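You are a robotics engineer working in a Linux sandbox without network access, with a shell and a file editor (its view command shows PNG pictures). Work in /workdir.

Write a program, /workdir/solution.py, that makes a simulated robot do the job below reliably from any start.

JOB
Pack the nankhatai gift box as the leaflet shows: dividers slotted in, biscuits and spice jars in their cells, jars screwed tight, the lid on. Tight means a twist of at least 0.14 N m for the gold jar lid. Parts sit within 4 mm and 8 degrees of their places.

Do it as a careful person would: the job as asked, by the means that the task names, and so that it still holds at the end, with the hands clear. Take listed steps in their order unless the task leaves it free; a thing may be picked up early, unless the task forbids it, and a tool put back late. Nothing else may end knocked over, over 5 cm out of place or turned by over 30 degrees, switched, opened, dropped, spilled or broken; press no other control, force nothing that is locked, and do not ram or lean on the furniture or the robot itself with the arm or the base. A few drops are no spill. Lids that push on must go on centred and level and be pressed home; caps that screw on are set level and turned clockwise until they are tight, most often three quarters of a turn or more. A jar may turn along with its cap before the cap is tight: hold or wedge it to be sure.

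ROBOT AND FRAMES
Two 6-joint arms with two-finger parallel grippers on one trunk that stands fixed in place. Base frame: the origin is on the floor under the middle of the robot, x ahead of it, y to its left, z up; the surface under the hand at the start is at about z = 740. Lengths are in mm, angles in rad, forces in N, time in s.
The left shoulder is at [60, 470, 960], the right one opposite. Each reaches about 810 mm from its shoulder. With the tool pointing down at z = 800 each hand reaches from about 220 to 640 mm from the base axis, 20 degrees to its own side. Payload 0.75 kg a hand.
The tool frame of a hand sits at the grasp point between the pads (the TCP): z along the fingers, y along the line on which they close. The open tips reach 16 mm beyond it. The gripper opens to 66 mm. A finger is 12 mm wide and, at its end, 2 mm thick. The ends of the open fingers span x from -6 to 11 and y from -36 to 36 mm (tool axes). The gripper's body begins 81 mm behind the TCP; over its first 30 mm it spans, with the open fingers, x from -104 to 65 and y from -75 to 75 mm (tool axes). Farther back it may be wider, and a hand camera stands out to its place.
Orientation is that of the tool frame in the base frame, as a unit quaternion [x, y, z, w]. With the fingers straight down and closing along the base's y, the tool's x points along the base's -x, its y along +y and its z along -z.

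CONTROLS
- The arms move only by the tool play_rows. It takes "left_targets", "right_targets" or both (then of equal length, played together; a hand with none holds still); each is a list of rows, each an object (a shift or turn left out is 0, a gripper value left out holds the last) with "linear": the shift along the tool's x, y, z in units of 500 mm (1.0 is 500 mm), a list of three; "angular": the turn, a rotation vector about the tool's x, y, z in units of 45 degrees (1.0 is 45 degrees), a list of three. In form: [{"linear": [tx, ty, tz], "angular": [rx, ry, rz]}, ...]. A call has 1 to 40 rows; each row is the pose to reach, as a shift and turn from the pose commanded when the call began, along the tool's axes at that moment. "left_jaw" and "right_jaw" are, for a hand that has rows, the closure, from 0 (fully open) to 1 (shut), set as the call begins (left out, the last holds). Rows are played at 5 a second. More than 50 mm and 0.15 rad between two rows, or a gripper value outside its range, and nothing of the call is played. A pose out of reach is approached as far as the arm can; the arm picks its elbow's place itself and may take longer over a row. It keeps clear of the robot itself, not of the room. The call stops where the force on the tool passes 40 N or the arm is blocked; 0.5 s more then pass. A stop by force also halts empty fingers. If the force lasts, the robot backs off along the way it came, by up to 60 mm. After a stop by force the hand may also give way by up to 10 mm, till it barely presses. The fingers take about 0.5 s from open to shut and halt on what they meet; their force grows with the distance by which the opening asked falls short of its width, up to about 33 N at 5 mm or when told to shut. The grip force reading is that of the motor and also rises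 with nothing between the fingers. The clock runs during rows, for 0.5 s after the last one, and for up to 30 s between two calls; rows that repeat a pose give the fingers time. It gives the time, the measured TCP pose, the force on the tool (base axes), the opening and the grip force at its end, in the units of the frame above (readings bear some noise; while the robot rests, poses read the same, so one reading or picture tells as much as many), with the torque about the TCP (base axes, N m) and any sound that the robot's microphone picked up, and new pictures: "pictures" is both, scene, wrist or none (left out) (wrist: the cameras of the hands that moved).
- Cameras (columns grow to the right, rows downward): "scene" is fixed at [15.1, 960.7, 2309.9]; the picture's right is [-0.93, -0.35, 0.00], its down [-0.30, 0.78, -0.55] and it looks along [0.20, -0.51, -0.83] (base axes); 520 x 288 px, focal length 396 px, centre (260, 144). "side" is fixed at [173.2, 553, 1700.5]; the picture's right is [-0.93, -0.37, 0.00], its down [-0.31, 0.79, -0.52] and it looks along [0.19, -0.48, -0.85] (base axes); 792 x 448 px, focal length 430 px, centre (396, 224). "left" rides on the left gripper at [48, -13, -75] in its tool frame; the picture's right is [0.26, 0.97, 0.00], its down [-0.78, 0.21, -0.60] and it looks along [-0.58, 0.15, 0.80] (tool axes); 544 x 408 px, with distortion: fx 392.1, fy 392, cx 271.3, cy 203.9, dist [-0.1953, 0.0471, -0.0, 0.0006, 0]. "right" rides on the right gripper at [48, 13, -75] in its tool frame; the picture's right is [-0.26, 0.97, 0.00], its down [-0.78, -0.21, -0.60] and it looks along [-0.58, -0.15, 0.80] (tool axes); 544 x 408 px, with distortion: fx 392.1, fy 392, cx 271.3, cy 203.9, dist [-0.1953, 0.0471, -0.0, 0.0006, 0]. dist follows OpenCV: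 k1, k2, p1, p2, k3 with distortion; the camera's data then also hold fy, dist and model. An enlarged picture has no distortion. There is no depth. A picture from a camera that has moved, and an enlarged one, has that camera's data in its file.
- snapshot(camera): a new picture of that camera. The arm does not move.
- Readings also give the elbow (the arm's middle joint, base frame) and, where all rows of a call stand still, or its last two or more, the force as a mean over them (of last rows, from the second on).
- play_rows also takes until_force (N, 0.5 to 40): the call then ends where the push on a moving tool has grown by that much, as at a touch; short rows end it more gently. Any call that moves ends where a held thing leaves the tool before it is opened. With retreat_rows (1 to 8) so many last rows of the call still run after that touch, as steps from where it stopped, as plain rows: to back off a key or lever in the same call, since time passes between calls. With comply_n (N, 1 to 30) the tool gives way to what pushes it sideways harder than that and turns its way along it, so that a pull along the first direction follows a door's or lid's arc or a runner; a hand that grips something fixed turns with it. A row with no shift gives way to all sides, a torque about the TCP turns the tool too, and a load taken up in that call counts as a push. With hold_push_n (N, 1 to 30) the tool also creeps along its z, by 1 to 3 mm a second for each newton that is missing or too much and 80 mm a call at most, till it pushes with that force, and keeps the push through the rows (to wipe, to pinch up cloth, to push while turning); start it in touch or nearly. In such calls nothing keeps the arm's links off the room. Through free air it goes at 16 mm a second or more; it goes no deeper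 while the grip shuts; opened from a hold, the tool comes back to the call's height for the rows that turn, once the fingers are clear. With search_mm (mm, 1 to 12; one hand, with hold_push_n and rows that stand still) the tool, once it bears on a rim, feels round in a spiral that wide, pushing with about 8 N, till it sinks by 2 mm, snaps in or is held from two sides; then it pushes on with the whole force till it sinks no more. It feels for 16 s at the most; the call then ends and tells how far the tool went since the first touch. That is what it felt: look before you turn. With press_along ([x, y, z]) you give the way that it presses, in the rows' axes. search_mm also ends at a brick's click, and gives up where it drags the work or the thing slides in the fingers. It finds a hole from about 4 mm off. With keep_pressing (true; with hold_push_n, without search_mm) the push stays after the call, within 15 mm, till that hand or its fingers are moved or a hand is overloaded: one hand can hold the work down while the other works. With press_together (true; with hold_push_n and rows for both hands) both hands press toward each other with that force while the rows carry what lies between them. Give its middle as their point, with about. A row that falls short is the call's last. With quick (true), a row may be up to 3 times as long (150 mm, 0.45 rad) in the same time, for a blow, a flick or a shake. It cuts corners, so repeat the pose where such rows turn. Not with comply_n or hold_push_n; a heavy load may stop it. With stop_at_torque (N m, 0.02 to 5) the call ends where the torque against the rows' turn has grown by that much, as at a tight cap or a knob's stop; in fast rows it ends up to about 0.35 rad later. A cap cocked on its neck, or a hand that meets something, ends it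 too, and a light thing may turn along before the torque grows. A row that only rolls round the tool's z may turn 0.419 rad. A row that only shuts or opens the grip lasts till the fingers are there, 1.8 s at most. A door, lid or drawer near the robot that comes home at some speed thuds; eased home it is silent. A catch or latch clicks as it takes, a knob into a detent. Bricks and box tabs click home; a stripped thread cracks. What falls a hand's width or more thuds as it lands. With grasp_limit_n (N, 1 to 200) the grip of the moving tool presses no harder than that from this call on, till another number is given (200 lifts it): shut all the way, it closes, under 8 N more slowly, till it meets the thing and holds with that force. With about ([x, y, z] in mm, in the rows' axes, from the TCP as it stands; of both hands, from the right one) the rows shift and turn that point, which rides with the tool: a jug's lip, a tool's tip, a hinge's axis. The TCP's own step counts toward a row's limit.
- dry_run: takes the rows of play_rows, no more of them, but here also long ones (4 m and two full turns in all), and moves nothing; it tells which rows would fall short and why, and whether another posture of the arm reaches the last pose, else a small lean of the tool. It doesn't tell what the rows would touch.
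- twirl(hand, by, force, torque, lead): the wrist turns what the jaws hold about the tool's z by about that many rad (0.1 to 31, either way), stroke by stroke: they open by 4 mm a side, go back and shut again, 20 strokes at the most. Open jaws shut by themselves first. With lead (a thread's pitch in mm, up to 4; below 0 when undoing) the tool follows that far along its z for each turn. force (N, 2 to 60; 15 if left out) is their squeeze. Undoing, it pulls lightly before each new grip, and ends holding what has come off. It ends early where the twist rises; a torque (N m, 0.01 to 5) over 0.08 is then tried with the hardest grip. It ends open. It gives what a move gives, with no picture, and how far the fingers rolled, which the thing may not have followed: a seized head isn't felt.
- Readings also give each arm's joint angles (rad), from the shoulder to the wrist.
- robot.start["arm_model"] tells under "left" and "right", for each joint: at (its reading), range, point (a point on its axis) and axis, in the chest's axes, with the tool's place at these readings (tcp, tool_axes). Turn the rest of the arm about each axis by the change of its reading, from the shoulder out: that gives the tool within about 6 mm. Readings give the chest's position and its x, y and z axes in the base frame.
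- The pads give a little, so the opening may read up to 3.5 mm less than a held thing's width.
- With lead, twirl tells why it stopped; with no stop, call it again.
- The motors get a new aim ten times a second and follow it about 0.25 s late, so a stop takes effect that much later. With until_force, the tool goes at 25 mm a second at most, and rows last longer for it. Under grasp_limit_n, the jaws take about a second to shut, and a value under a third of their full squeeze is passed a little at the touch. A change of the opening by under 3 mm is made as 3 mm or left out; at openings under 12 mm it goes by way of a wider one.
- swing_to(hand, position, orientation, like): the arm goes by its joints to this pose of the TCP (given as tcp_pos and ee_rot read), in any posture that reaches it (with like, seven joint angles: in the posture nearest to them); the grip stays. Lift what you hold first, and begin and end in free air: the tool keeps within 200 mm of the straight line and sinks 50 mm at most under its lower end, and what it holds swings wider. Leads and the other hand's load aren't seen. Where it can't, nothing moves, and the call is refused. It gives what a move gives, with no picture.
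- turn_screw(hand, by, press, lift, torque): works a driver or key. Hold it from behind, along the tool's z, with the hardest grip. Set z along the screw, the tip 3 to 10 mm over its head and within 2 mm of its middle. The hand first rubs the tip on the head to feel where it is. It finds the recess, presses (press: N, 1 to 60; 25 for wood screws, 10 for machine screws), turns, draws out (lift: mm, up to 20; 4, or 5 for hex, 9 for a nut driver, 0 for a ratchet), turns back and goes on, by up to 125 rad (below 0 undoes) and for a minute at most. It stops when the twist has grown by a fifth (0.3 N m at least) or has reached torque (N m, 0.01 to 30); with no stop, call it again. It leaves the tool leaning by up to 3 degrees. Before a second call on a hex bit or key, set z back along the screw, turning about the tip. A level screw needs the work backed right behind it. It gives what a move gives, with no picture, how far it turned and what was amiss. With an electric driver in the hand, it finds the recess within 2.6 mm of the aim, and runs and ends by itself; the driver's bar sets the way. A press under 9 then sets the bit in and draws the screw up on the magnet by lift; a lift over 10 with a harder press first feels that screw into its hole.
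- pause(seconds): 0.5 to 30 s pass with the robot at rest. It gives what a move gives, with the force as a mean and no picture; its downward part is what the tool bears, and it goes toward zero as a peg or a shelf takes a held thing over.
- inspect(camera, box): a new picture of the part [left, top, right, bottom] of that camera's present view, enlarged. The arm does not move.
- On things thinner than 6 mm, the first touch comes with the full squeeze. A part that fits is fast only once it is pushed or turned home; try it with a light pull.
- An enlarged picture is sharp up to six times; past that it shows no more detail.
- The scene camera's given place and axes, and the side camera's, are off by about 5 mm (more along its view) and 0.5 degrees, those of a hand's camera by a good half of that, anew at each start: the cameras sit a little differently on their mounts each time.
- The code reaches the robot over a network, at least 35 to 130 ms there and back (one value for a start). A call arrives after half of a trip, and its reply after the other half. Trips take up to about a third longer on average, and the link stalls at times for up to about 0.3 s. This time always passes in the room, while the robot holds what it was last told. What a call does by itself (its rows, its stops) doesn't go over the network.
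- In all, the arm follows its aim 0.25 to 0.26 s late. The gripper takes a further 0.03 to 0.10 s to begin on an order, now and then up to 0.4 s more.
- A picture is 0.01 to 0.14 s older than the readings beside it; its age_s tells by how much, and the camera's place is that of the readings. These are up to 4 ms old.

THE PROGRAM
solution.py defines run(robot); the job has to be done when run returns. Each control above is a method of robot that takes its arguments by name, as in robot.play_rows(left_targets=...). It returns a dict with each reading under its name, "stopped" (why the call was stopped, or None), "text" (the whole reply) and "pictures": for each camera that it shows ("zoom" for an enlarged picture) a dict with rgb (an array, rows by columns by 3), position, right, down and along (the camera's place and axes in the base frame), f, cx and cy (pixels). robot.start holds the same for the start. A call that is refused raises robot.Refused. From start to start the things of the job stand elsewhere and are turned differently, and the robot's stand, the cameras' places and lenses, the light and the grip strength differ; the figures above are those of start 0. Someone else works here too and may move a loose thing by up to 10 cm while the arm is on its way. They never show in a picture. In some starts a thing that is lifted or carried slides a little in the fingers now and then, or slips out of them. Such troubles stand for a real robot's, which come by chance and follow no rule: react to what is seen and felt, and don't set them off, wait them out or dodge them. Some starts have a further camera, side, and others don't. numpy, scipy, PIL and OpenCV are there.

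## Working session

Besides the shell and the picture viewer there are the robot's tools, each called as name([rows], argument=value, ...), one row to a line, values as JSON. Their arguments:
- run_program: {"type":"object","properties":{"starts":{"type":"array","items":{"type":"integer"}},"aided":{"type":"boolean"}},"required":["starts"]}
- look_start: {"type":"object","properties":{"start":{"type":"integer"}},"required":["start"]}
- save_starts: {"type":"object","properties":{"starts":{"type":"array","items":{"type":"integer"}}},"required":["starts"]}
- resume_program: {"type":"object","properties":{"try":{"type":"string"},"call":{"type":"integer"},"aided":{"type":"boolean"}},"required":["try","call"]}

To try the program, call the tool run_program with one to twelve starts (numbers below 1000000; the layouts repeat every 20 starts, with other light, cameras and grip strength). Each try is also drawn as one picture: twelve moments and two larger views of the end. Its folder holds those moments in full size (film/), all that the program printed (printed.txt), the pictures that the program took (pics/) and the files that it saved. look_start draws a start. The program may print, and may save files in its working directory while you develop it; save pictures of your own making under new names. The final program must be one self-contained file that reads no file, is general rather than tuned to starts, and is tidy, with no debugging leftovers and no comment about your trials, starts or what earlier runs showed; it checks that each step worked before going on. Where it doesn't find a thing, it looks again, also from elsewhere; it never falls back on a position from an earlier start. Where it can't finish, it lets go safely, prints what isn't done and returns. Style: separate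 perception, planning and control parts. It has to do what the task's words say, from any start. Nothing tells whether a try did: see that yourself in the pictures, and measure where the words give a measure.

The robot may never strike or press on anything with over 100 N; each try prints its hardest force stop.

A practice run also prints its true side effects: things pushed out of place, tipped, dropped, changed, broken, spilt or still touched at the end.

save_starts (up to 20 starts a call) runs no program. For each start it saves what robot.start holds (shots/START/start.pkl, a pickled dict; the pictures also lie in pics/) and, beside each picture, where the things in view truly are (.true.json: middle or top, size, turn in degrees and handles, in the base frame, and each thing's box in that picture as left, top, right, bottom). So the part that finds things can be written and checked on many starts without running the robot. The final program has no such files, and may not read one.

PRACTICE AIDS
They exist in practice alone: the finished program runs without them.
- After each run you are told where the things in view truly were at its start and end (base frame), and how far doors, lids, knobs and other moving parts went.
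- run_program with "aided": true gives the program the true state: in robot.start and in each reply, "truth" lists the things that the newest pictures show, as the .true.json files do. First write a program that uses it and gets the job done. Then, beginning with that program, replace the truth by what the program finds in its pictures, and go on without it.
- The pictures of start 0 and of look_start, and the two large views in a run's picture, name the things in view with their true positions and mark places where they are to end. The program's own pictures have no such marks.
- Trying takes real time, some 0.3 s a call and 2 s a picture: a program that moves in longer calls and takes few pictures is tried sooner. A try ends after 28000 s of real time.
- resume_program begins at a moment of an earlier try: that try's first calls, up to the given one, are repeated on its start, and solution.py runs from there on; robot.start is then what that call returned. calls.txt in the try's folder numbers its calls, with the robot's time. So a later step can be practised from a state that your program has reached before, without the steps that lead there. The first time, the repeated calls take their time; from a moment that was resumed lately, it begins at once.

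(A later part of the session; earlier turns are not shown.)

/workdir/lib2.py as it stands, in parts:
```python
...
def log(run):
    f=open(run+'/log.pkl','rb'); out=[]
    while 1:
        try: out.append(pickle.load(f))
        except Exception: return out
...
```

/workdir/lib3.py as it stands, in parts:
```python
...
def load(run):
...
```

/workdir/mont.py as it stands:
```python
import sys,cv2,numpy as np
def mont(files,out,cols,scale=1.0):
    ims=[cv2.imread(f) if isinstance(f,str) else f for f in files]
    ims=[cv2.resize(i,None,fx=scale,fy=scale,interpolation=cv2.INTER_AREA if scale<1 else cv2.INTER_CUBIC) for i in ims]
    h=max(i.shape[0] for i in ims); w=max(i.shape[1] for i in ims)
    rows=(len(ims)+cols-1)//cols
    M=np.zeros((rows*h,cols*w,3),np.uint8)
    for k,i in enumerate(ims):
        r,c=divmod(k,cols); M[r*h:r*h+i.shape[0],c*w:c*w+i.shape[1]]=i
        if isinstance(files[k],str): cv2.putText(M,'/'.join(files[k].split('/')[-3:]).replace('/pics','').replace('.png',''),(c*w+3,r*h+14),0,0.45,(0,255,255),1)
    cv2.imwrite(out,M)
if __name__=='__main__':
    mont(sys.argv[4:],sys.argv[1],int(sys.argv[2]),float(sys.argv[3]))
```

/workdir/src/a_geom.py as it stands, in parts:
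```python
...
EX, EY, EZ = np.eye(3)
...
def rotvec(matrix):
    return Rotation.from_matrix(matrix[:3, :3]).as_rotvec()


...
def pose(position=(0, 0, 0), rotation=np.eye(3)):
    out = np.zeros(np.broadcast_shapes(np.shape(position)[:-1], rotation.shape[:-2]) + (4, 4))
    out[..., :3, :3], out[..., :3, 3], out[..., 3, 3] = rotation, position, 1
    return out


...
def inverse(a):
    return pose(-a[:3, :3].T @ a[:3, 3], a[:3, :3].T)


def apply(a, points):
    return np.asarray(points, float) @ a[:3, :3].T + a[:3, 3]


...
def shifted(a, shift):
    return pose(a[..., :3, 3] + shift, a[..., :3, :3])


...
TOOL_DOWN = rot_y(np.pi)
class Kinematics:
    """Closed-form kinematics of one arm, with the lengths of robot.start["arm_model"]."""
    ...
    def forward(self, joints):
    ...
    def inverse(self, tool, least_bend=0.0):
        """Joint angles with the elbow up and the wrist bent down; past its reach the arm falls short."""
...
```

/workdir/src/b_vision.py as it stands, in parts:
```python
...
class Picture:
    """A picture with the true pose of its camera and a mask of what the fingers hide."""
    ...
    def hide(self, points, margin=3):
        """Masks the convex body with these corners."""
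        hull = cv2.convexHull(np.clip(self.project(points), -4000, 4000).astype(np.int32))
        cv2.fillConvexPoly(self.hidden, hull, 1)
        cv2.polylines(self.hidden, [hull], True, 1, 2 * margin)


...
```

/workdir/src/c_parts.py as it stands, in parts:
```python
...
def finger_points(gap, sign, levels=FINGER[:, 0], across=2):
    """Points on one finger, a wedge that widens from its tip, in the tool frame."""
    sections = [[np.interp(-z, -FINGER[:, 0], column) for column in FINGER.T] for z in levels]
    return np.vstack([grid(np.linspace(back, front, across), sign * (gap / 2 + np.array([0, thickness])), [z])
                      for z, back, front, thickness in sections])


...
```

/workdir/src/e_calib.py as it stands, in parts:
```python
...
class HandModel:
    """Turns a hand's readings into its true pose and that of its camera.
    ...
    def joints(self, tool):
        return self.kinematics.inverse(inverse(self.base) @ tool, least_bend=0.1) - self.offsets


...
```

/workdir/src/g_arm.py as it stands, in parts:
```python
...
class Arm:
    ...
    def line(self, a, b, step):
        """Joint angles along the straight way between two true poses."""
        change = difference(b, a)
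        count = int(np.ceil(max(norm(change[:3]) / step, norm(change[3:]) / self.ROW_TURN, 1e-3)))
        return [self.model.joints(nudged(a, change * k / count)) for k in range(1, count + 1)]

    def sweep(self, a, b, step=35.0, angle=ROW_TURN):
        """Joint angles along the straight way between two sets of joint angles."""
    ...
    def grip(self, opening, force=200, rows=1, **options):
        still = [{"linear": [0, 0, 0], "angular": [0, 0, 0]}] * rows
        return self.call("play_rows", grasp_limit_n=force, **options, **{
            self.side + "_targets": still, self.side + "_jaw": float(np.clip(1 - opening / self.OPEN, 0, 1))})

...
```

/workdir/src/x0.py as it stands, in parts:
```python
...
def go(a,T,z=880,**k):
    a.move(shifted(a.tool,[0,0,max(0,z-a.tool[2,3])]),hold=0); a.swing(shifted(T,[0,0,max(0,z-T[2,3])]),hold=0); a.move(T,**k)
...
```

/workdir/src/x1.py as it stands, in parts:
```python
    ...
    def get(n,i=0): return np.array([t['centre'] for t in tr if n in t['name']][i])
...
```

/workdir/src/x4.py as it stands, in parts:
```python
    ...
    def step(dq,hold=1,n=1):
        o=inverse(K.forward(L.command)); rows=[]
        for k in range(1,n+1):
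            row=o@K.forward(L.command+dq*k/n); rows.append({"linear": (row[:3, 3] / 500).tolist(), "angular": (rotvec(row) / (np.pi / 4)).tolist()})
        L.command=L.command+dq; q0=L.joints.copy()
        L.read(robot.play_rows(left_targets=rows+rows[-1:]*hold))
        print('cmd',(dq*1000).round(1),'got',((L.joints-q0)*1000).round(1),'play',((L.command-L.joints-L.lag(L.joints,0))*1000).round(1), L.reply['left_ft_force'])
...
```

```bash
cd /workdir; git init -q 2>/dev/null; mv src/g_arm.py src/old/g_arm2.py; mv src/x?.py src/y?.py src/old/
cat > src/h_arm.py <<'E'


# =============================================================================
# Control: one arm
# =============================================================================

class Trouble(Exception):
    """Something is not as it should be, so the step has to be begun anew."""


@dataclass
class Load:
    thing: Thing
    hold: np.ndarray    # the tool's pose on the thing


class Arm:
    """Moves one hand to true poses, making up for the sag and the friction of its joints."""
    OPEN = 66.0
    STICKINESS = 0.8
    STIFFNESS = np.array([180, 180, 180, 20, 20, 7])
    REVERSAL = np.array([0.7, 0.7, 1.5, 2, 2, 2]) / 1000
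    ROLL = np.eye(6)[5]

    def __init__(self, robot, side):
        self.robot, self.side, self.other = robot, side, None
        self.kinematics = Kinematics(robot.start, side)
        self.read(robot.start)
        self.model = HandModel(self.kinematics, self.reading, robot.start["pictures"][side])
        self.rest = pose((300, 450 * np.sign(self.kinematics.shoulder[1]), 1000), TOOL_DOWN)
        self.cast = np.zeros(3, np.float32)
        self.load = None
        self.drag = np.zeros(6)
        self.command = self.joints + self.lag(self.joints, self.drag)

    def read(self, reply):
        self.reading = pose(reply[self.side + "_tcp_pos"],
                            Rotation.from_quat(reply[self.side + "_ee_rot"]).as_matrix())
        self.joints = self.kinematics.inverse(self.reading)
        self.gap = reply[self.side + "_finger_gap"]
        self.torque = np.array(reply[self.side + "_torque"])

    def call(self, targets, opening=None, **options):
        options[self.side + "_targets"] = [{"linear": (step[:3, 3] / 500).tolist(),
                                            "angular": (rotvec(step) / (np.pi / 4)).tolist()} for step in targets]
        if opening is not None:
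            options[self.side + "_jaw"] = float(np.clip(1 - opening / self.OPEN, 0, 1))
        try:
            reply = self.robot.play_rows(**options)
        except self.robot.Refused as refusal:
            raise Trouble(f"the {self.side} arm refused to move: {refusal}") from refusal
        self.read(reply)
        self.other.read(reply)
        if reply["stopped"]:
            self.command = self.joints.copy()
            raise Trouble(f"the {self.side} arm stopped: {reply['stopped']}")

    @property
    def tool(self):
        return self.model.tool(self.joints)

    def lag(self, q, drag):
        """Command less reading for each joint; drag is +1 or -1 by the way that it last moved."""
        upper, fore = np.sin(q[1] + self.kinematics.crank), np.sin(q[1] + q[2])
        hand = 0.2 * (fore * np.cos(q[4]) + np.cos(q[1] + q[2]) * np.sin(q[4]) * np.cos(q[3]))
        sag = np.array([0, -14 * upper - 12 * fore - 29 * hand, -7 * fore + 4 * hand, 0, -13 * hand, 0])
        friction = np.array([2.2, 8 + 9 * abs(upper) + 5 * hand, 5.4, 2.8, 3.2, 2.2])
        return (sag + drag * friction * self.STICKINESS) / 1000

    def play(self, commands, opening=None, hold=1):
        """Sends joint commands as rows."""
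        rows = [self.command]
        for command in commands:
            rows += sweep(self.kinematics, rows[-1], command, 46.0, 0.14)
        rows = np.array(rows[1:] + rows[-1:] * hold)
        for part in np.array_split(rows, np.ceil(len(rows) / 40)):
            self.call(inverse(self.kinematics.forward(self.command)) @ self.kinematics.forward(part), opening)
            self.command = part[-1]

    def follow(self, path, touch=False, **options):
        """Plays a path of joint angles. With touch, a lag at its end counts as contact, not as drift."""
        before, commands = self.joints, []
        for previous, q in zip([self.joints] + path, path):
            self.drag = np.clip(self.drag + (q - previous) / self.REVERSAL, -1, 1)
            commands.append(q + self.lag(q, self.drag))
        self.play(commands, **options)
        if not touch:
            self.settle(before)

    def settle(self, before):
        """Takes the arm's place in free air as the new base of the friction model."""
        sag = self.lag(self.joints, 0)
        held = np.clip((self.command - self.joints - sag) / (self.lag(self.joints, 1) - sag), -1, 1)
        self.drag = np.where(abs(self.joints - before) > 0.003, self.drag, held)
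        self.command = self.joints + self.lag(self.joints, self.drag)

    def move(self, target, step=8.0, **options):
        self.follow(line(self.model, self.tool, target, step), **options)

    def rise(self, height):
        self.move(shifted(self.tool, height * EZ), step=6.0)

    def press(self, force):
        """Bears down on what the hand touches."""
        places = self.kinematics.forward(self.joints + 1e-3 * np.eye(7, 6))[:, 2, 3]
        self.play([self.command - force * (places[:6] - places[6]) / self.STIFFNESS], hold=2)

    def relax(self):
        """Stops pushing, so that the hand won't spring away when it lets go."""
        self.drag = np.zeros(6)
        self.play([self.joints + self.lag(self.joints, 0)])

    def shut(self, grip):
        self.call([np.eye(4)], 0, grasp_limit_n=grip.force)
        if not self.holds(grip):
            raise Trouble(f"the {self.side} hand has shut to {self.gap} mm instead of {grip.width} mm")

    def holds(self, grip):
        return max(grip.width - 4.5, 0.3 * grip.width) < self.gap < grip.width + 2

    def open(self, opening):
        self.call([np.eye(4)], opening)
        self.load = None

    def picture(self):
        shot = self.robot.snapshot(camera=self.side)["pictures"][self.side]
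        picture = Picture(shot, self.tool @ self.model.mount, self.cast)
        for sign in (-1, 1):
            picture.hide(apply(self.tool, finger_points(self.gap, sign)))
        return picture

    def twist(self):
        """The clockwise torque that the wrist puts on what it holds, beyond its own friction."""
        return (self.STIFFNESS[5] * (self.joints[5] - self.command[5] - 0.008) + self.torque[2] - 0.03) / 2
E
grep -n "snapshot\|age_s" -r runs/00*/calls.txt | head -3; python3 - <<'E'
import pickle
st=pickle.load(open('/workdir/shots/0/start.pkl','rb')); print(st.keys()); print({k:(v if k!='rgb' else v.shape) for k,v in st['pictures']['left'].items()})
E
head -c 600 runs/023_start27/calls.txt; ls runs/023_start27 runs/023_start27/pics | head -20
```

```text
runs/002_start2/calls.txt:6:6 0.9 s snapshot
runs/008_start0/calls.txt:77:77 157.9 s snapshot
runs/008_start0/calls.txt:80:80 162.7 s snapshot
dict_keys(['stopped', 'text', 't', 'left_tcp_pos', 'left_ee_rot', 'left_ft_force', 'left_torque', 'left_finger_gap', 'left_grip_force', 'left_joint angles', 'left_elbow', 'right_tcp_pos', 'right_ee_rot', 'right_ft_force', 'right_torque', 'right_finger_gap', 'right_grip_force', 'right_joint angles', 'right_elbow', 'chest position', 'chest axes', 'pictures', 'arm_model'])
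{'position': array([ 289.6,   92.9, 1059.3]), 'right': array([-0.2507,  0.968 ,  0.0126]), 'down': array([0.7817, 0.1947, 0.5924]), 'along': array([ 0.571 ,  0.1584, -0.8055]), 'f': 392.1, 'cx': 271.3, 'cy': 203.9, 'fy': 392.0, 'dist': array([-0.1953,  0.0471, -0.    ,  0.0006,  0.    ]), 'model': 'radial', 'age_s': 0.034, 'rgb': (408, 544, 3)}
1 3.8 s play_rows
2 6.1 s play_rows
3 10.0 s play_rows
4 13.8 s play_rows
5 15.6 s play_rows
6 17.6 s play_rows
7 20.4 s play_rows
8 23.4 s play_rows
9 28.9 s play_rows
10 31.8 s play_rows
11 34.8 s play_rows
12 39.5 s play_rows
13 44.0 s play_rows
14 48.3 s play_rows
15 50.4 s play_rows
16 52.9 s play_rows
17 56.7 s play_rows
18 59.6 s play_rows
19 65.3 s play_rows
20 68.4 s play_rows
21 71.7 s play_rows
22 76.4 s play_rows
23 81.3 s play_rows
24 85.0 s play_rows
25 86.4 s play_rows
26 87.8 s play_rows
27 90.0 s play_rows
28 91.6 s play_rows
29 93.4 s play_rows
30 95.5 s play_rows
31 97.3 s pruns/023_start27:
calls.txt
extra.pkl
film
film.png
pics
printed.txt
scene.pkl
solution.py
views.pkl

runs/023_start27/pics:
000_left.json
000_left.png
000_right.json
000_right.png
000_scene.json
000_scene.png
000_side.json
000_side.png
```

```bash
cd /workdir; python3 - <<'E'
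from lib2 import *
for r in ('008_start0','021_start0'):
    L=log('runs/'+r)
    for i,(n,kw,d) in enumerate(L):
        if n=='snapshot':
            print(r,i,[k for k in d.keys()]); s=kw['camera']
            print(d.get(s+'_tcp_pos'),L[i-1][2].get(s+'_tcp_pos'),d['pictures'][s]['position'],d['text'][:300]); break
E
```

```text
008_start0 77 ['stopped', 'text', 'taken', 'truth', 'pictures']
None [288.0, -28.4, 1012.6] [ 255.1 -110.9 1023.8] taken
021_start0 7 ['stopped', 'text', 'taken', 'pictures']
None [259.7, 126.2, 1150.6] [ 214.9  202.  1160.4] taken
```

```bash
cd /workdir; tail -22 runs/021_start0/printed.txt | cut -c1-150; grep -h "down" runs/01[2-7]_start0/printed.txt | cut -c1-110 | tail -28
```

```text
[ 1.03  1.01  0.72 -0.12  0.99  0.19]
over t 716.9 err [ 5.9  -2.13  1.15  0.29 -0.22 -0.35] F [0.8, 1.7, 2.6] M [-0.13, 0.14, 0.0] gap 47.7 5.7 None []
down 30 t 719.2 err [-0.26  0.85 -0.74 -0.25 -0.09 -0.17] F [0.0, 2.3, 2.0] M [-0.11, 0.11, 0.0] gap 47.7 5.1 None []
down 15 t 720.7 err [-0.87  0.27  0.82  0.11  0.19 -0.13] F [0.4, 1.5, 2.9] M [-0.18, 0.07, -0.01] gap 47.7 5.7 None []
down 5 t 722.1 err [ 0.98  0.33  4.44  0.45  0.09 -0.33] F [-6.6, -9.7, 4.2] M [-0.01, 0.15, -0.03] gap 47.7 5.0 None []
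 box [ 0.14  0.16  0.01  0.03 -0.05  0.07] 272 373
[checkpoint bis after call 272]
lid [-1.62  1.16  0.47 -0.02 -0.06 -0.1 ] 147 155
at t 748.5 err [ 1.05 -0.17  1.59 -0.04 -0.57 -0.27] F [10.1, 4.8, -2.7] M [0.01, 0.14, -0.01] gap 44.5 0.0 None []
gripped t 749.5 err [-0.06 -0.25  1.79 -0.23 -0.26 -0.37] F [-0.1, -0.8, 0.7] M [0.1, -0.14, -0.04] gap 22.7 32.9 None []
lifted t 751.1 err [-2.78 -0.35 -2.75 -0.58  0.37 -0.31] F [2.4, 1.2, -7.2] M [0.11, -0.15, 0.0] gap 22.7 32.5 None []
[ 1.03  1.    0.53 -0.03  1.61  0.55]
over t 755.8 err [ 4.09 -2.45 -0.34  0.04  0.02 -0.57] F [11.9, 18.2, -1.5] M [-0.2, 0.03, -0.02] gap 22.7 32.4 None []
in hand [ 0.29 -0.71  0.04 -0.62 -0.84 -0.08] 31 40
observer [-0.41  0.38  0.98  0.07 -0.39 -0.01] 214 267
[checkpoint lid after call 288]
down 40 t 758.1 err [-1.18  0.28 -1.98 -0.15  0.27 -0.1 ] F [2.9, 4.0, 0.6] M [-0.19, 0.05, -0.01] gap 22.7 32.8 None []
down 27 t 759.5 err [-0.51 -0.37 -1.7  -0.1   0.05  0.19] F [4.6, 8.0, -0.6] M [-0.11, 0.18, 0.0] gap 22.7 33.1 None []
   observer [-0.38 -0.88 -2.37 -0.16 -0.13  0.12] 216 261
down 18 t 760.9 err [ 0.51  0.89  3.69  0.34 -0.32  0.16] F [-0.2, 1.0, -0.8] M [-0.14, 0.14, -0.02] gap 22.7 32.9 None []
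down 10 t 762.3 err [ 1.41  1.26  5.38  0.62 -0.5   0.12] F [-0.7, -0.7, 2.3] M [-0.16, 0.11, -0.03] gap 22.5 32.9 None []
   observer [ 2.19  0.86  4.39  0.05 -0.38  0.02] 192 258
down 8 t 303.5 err [ 0.03 -0.4   1.   -0.36 -0.22 -0.12] F [1.7, -3.3, 1.7] M [0.29, 0.06, -0.01] gap 45.1 18.
down 0 t 304.8 err [ 0.43 -0.75  0.19  0.04  0.04 -0.18] F [-8.3, 12.9, 2.0] M [0.06, 0.0, 0.0] gap 45.1 18.6 
down 55 t 330.7 err [ 0.1   0.28 -0.25  0.26 -0.07 -0.06] F [1.2, -0.7, 3.0] M [0.12, 0.19, 0.0] gap 41.4 12.8
down 47 t 331.9 err [-0.84 -0.36 -0.39 -0.17 -0.1  -0.13] F [0.3, -0.5, 2.9] M [0.18, 0.11, -0.01] gap 41.4 12
down 42 t 333.1 err [-0.27  0.27  0.18 -0.03  0.22  0.11] F [-3.9, 4.6, 2.4] M [0.18, 0.08, -0.04] gap 41.4 12
down 38 t 334.4 err [ 0.22  0.74 -0.39  0.17  0.13  0.2 ] F [-0.2, 1.3, 2.7] M [0.14, 0.15, 0.0] gap 41.4 12.1
down 34 t 335.4 err [ 0.87 -0.72  3.23 -0.14 -0.23  0.33] F [-0.4, 1.1, 8.2] M [0.18, 0.14, 0.0] gap 41.4 12.4
down 55 t 421.8 err [-0.22 -0.35 -0.4  -0.06 -0.18  0.06] F [1.4, -1.6, 2.8] M [0.26, 0.07, -0.08] gap 40.5 12
down 47 t 423.1 err [-0.85  0.18 -0.12  0.2   0.09 -0.03] F [0.9, -3.0, 2.5] M [0.22, 0.07, -0.03] gap 40.5 12
down 42 t 424.3 err [ 0.42  0.77  0.09  0.14  0.   -0.06] F [0.6, -1.0, 3.1] M [0.25, 0.1, -0.03] gap 40.5 12.
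down 38 t 425.5 err [ 0.39  0.98 -0.42  0.19  0.11 -0.08] F [-1.1, 3.3, 3.3] M [0.18, 0.16, -0.03] gap 40.5 12
down 34 t 426.6 err [ 1.06 -0.35  3.09 -0.07 -0.14 -0.04] F [1.4, 0.2, 8.0] M [0.2, 0.06, -0.04] gap 40.5 12.4
down 55 t 523.4 err [ 0.96  0.33 -1.22 -0.05 -0.08  0.03] F [2.5, -5.3, 2.1] M [0.23, 0.09, -0.02] gap 40.7 12
down 47 t 524.6 err [ 0.46  1.15 -1.1   0.04 -0.13  0.05] F [3.7, -4.3, 2.2] M [0.26, 0.06, -0.03] gap 40.7 12
down 42 t 525.8 err [ 0.84 -0.54  3.58 -0.06 -0.07  0.08] F [-5.7, 9.1, 1.8] M [0.21, 0.09, -0.02] gap 40.7 13
down t 345.1 err [ 1.97  3.55 -3.26  0.54 -0.05  0.17] F [0.3, -6.0, 8.0] M [0.18, 0.14, -0.01] gap 0.0 25.8 N
down 55 t 338.8 err [ 0.87  0.09  0.13 -0.06  0.01 -0.1 ] F [0.9, -0.1, 3.1] M [0.18, 0.19, -0.01] gap 41.4 9.
down 47 t 340.2 err [ 0.3   0.55 -0.46  0.02 -0.03  0.  ] F [1.0, -0.5, 3.4] M [0.18, 0.17, -0.04] gap 41.4 9.
down 41 t 341.4 err [ 0.44  0.62  0.64 -0.06 -0.11 -0.03] F [0.2, -1.4, 3.5] M [0.19, 0.19, -0.01] gap 41.4 9.
down 35 t 342.7 err [ 0.31  0.41  2.63 -0.01 -0.01  0.3 ] F [-2.4, 4.5, 7.2] M [0.25, 0.14, -0.08] gap 41.4 10
down 55 t 416.3 err [-0.08  0.03  0.65  0.1  -0.18  0.08] F [0.8, -1.0, 3.1] M [0.18, 0.17, 0.01] gap 40.5 19.
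down 47 t 417.7 err [-0.95 -0.36 -0.58  0.06 -0.    0.03] F [-1.5, 1.0, 2.9] M [0.22, 0.08, -0.02] gap 40.5 19
down 41 t 418.9 err [-0.58  0.03 -0.47  0.15 -0.05 -0.07] F [-1.6, 1.4, 2.5] M [0.27, 0.12, -0.03] gap 40.5 19
down 35 t 420.2 err [ 0.15 -0.9   2.11 -0.24 -0.19 -0.1 ] F [-2.9, 2.9, 5.8] M [0.28, 0.13, -0.04] gap 40.5 19
down 55 t 492.7 err [ 0.35  0.56  1.07  0.04  0.18 -0.04] F [0.1, -1.5, 1.5] M [0.19, 0.21, 0.02] gap 40.3 32.
down 47 t 494.1 err [ 0.33  0.77 -1.1   0.05  0.03 -0.03] F [1.9, -3.0, 2.2] M [0.2, 0.17, -0.04] gap 40.3 32.
down 41 t 495.4 err [ 0.23  0.57  0.21  0.15 -0.04 -0.15] F [-1.9, 3.2, 3.1] M [0.1, 0.2, -0.02] gap 40.3 33.0
down 35 t 496.6 err [ 0.11  0.17  2.42  0.07 -0.13 -0.02] F [-5.9, 9.9, 4.6] M [0.13, 0.17, -0.03] gap 40.3 33
```

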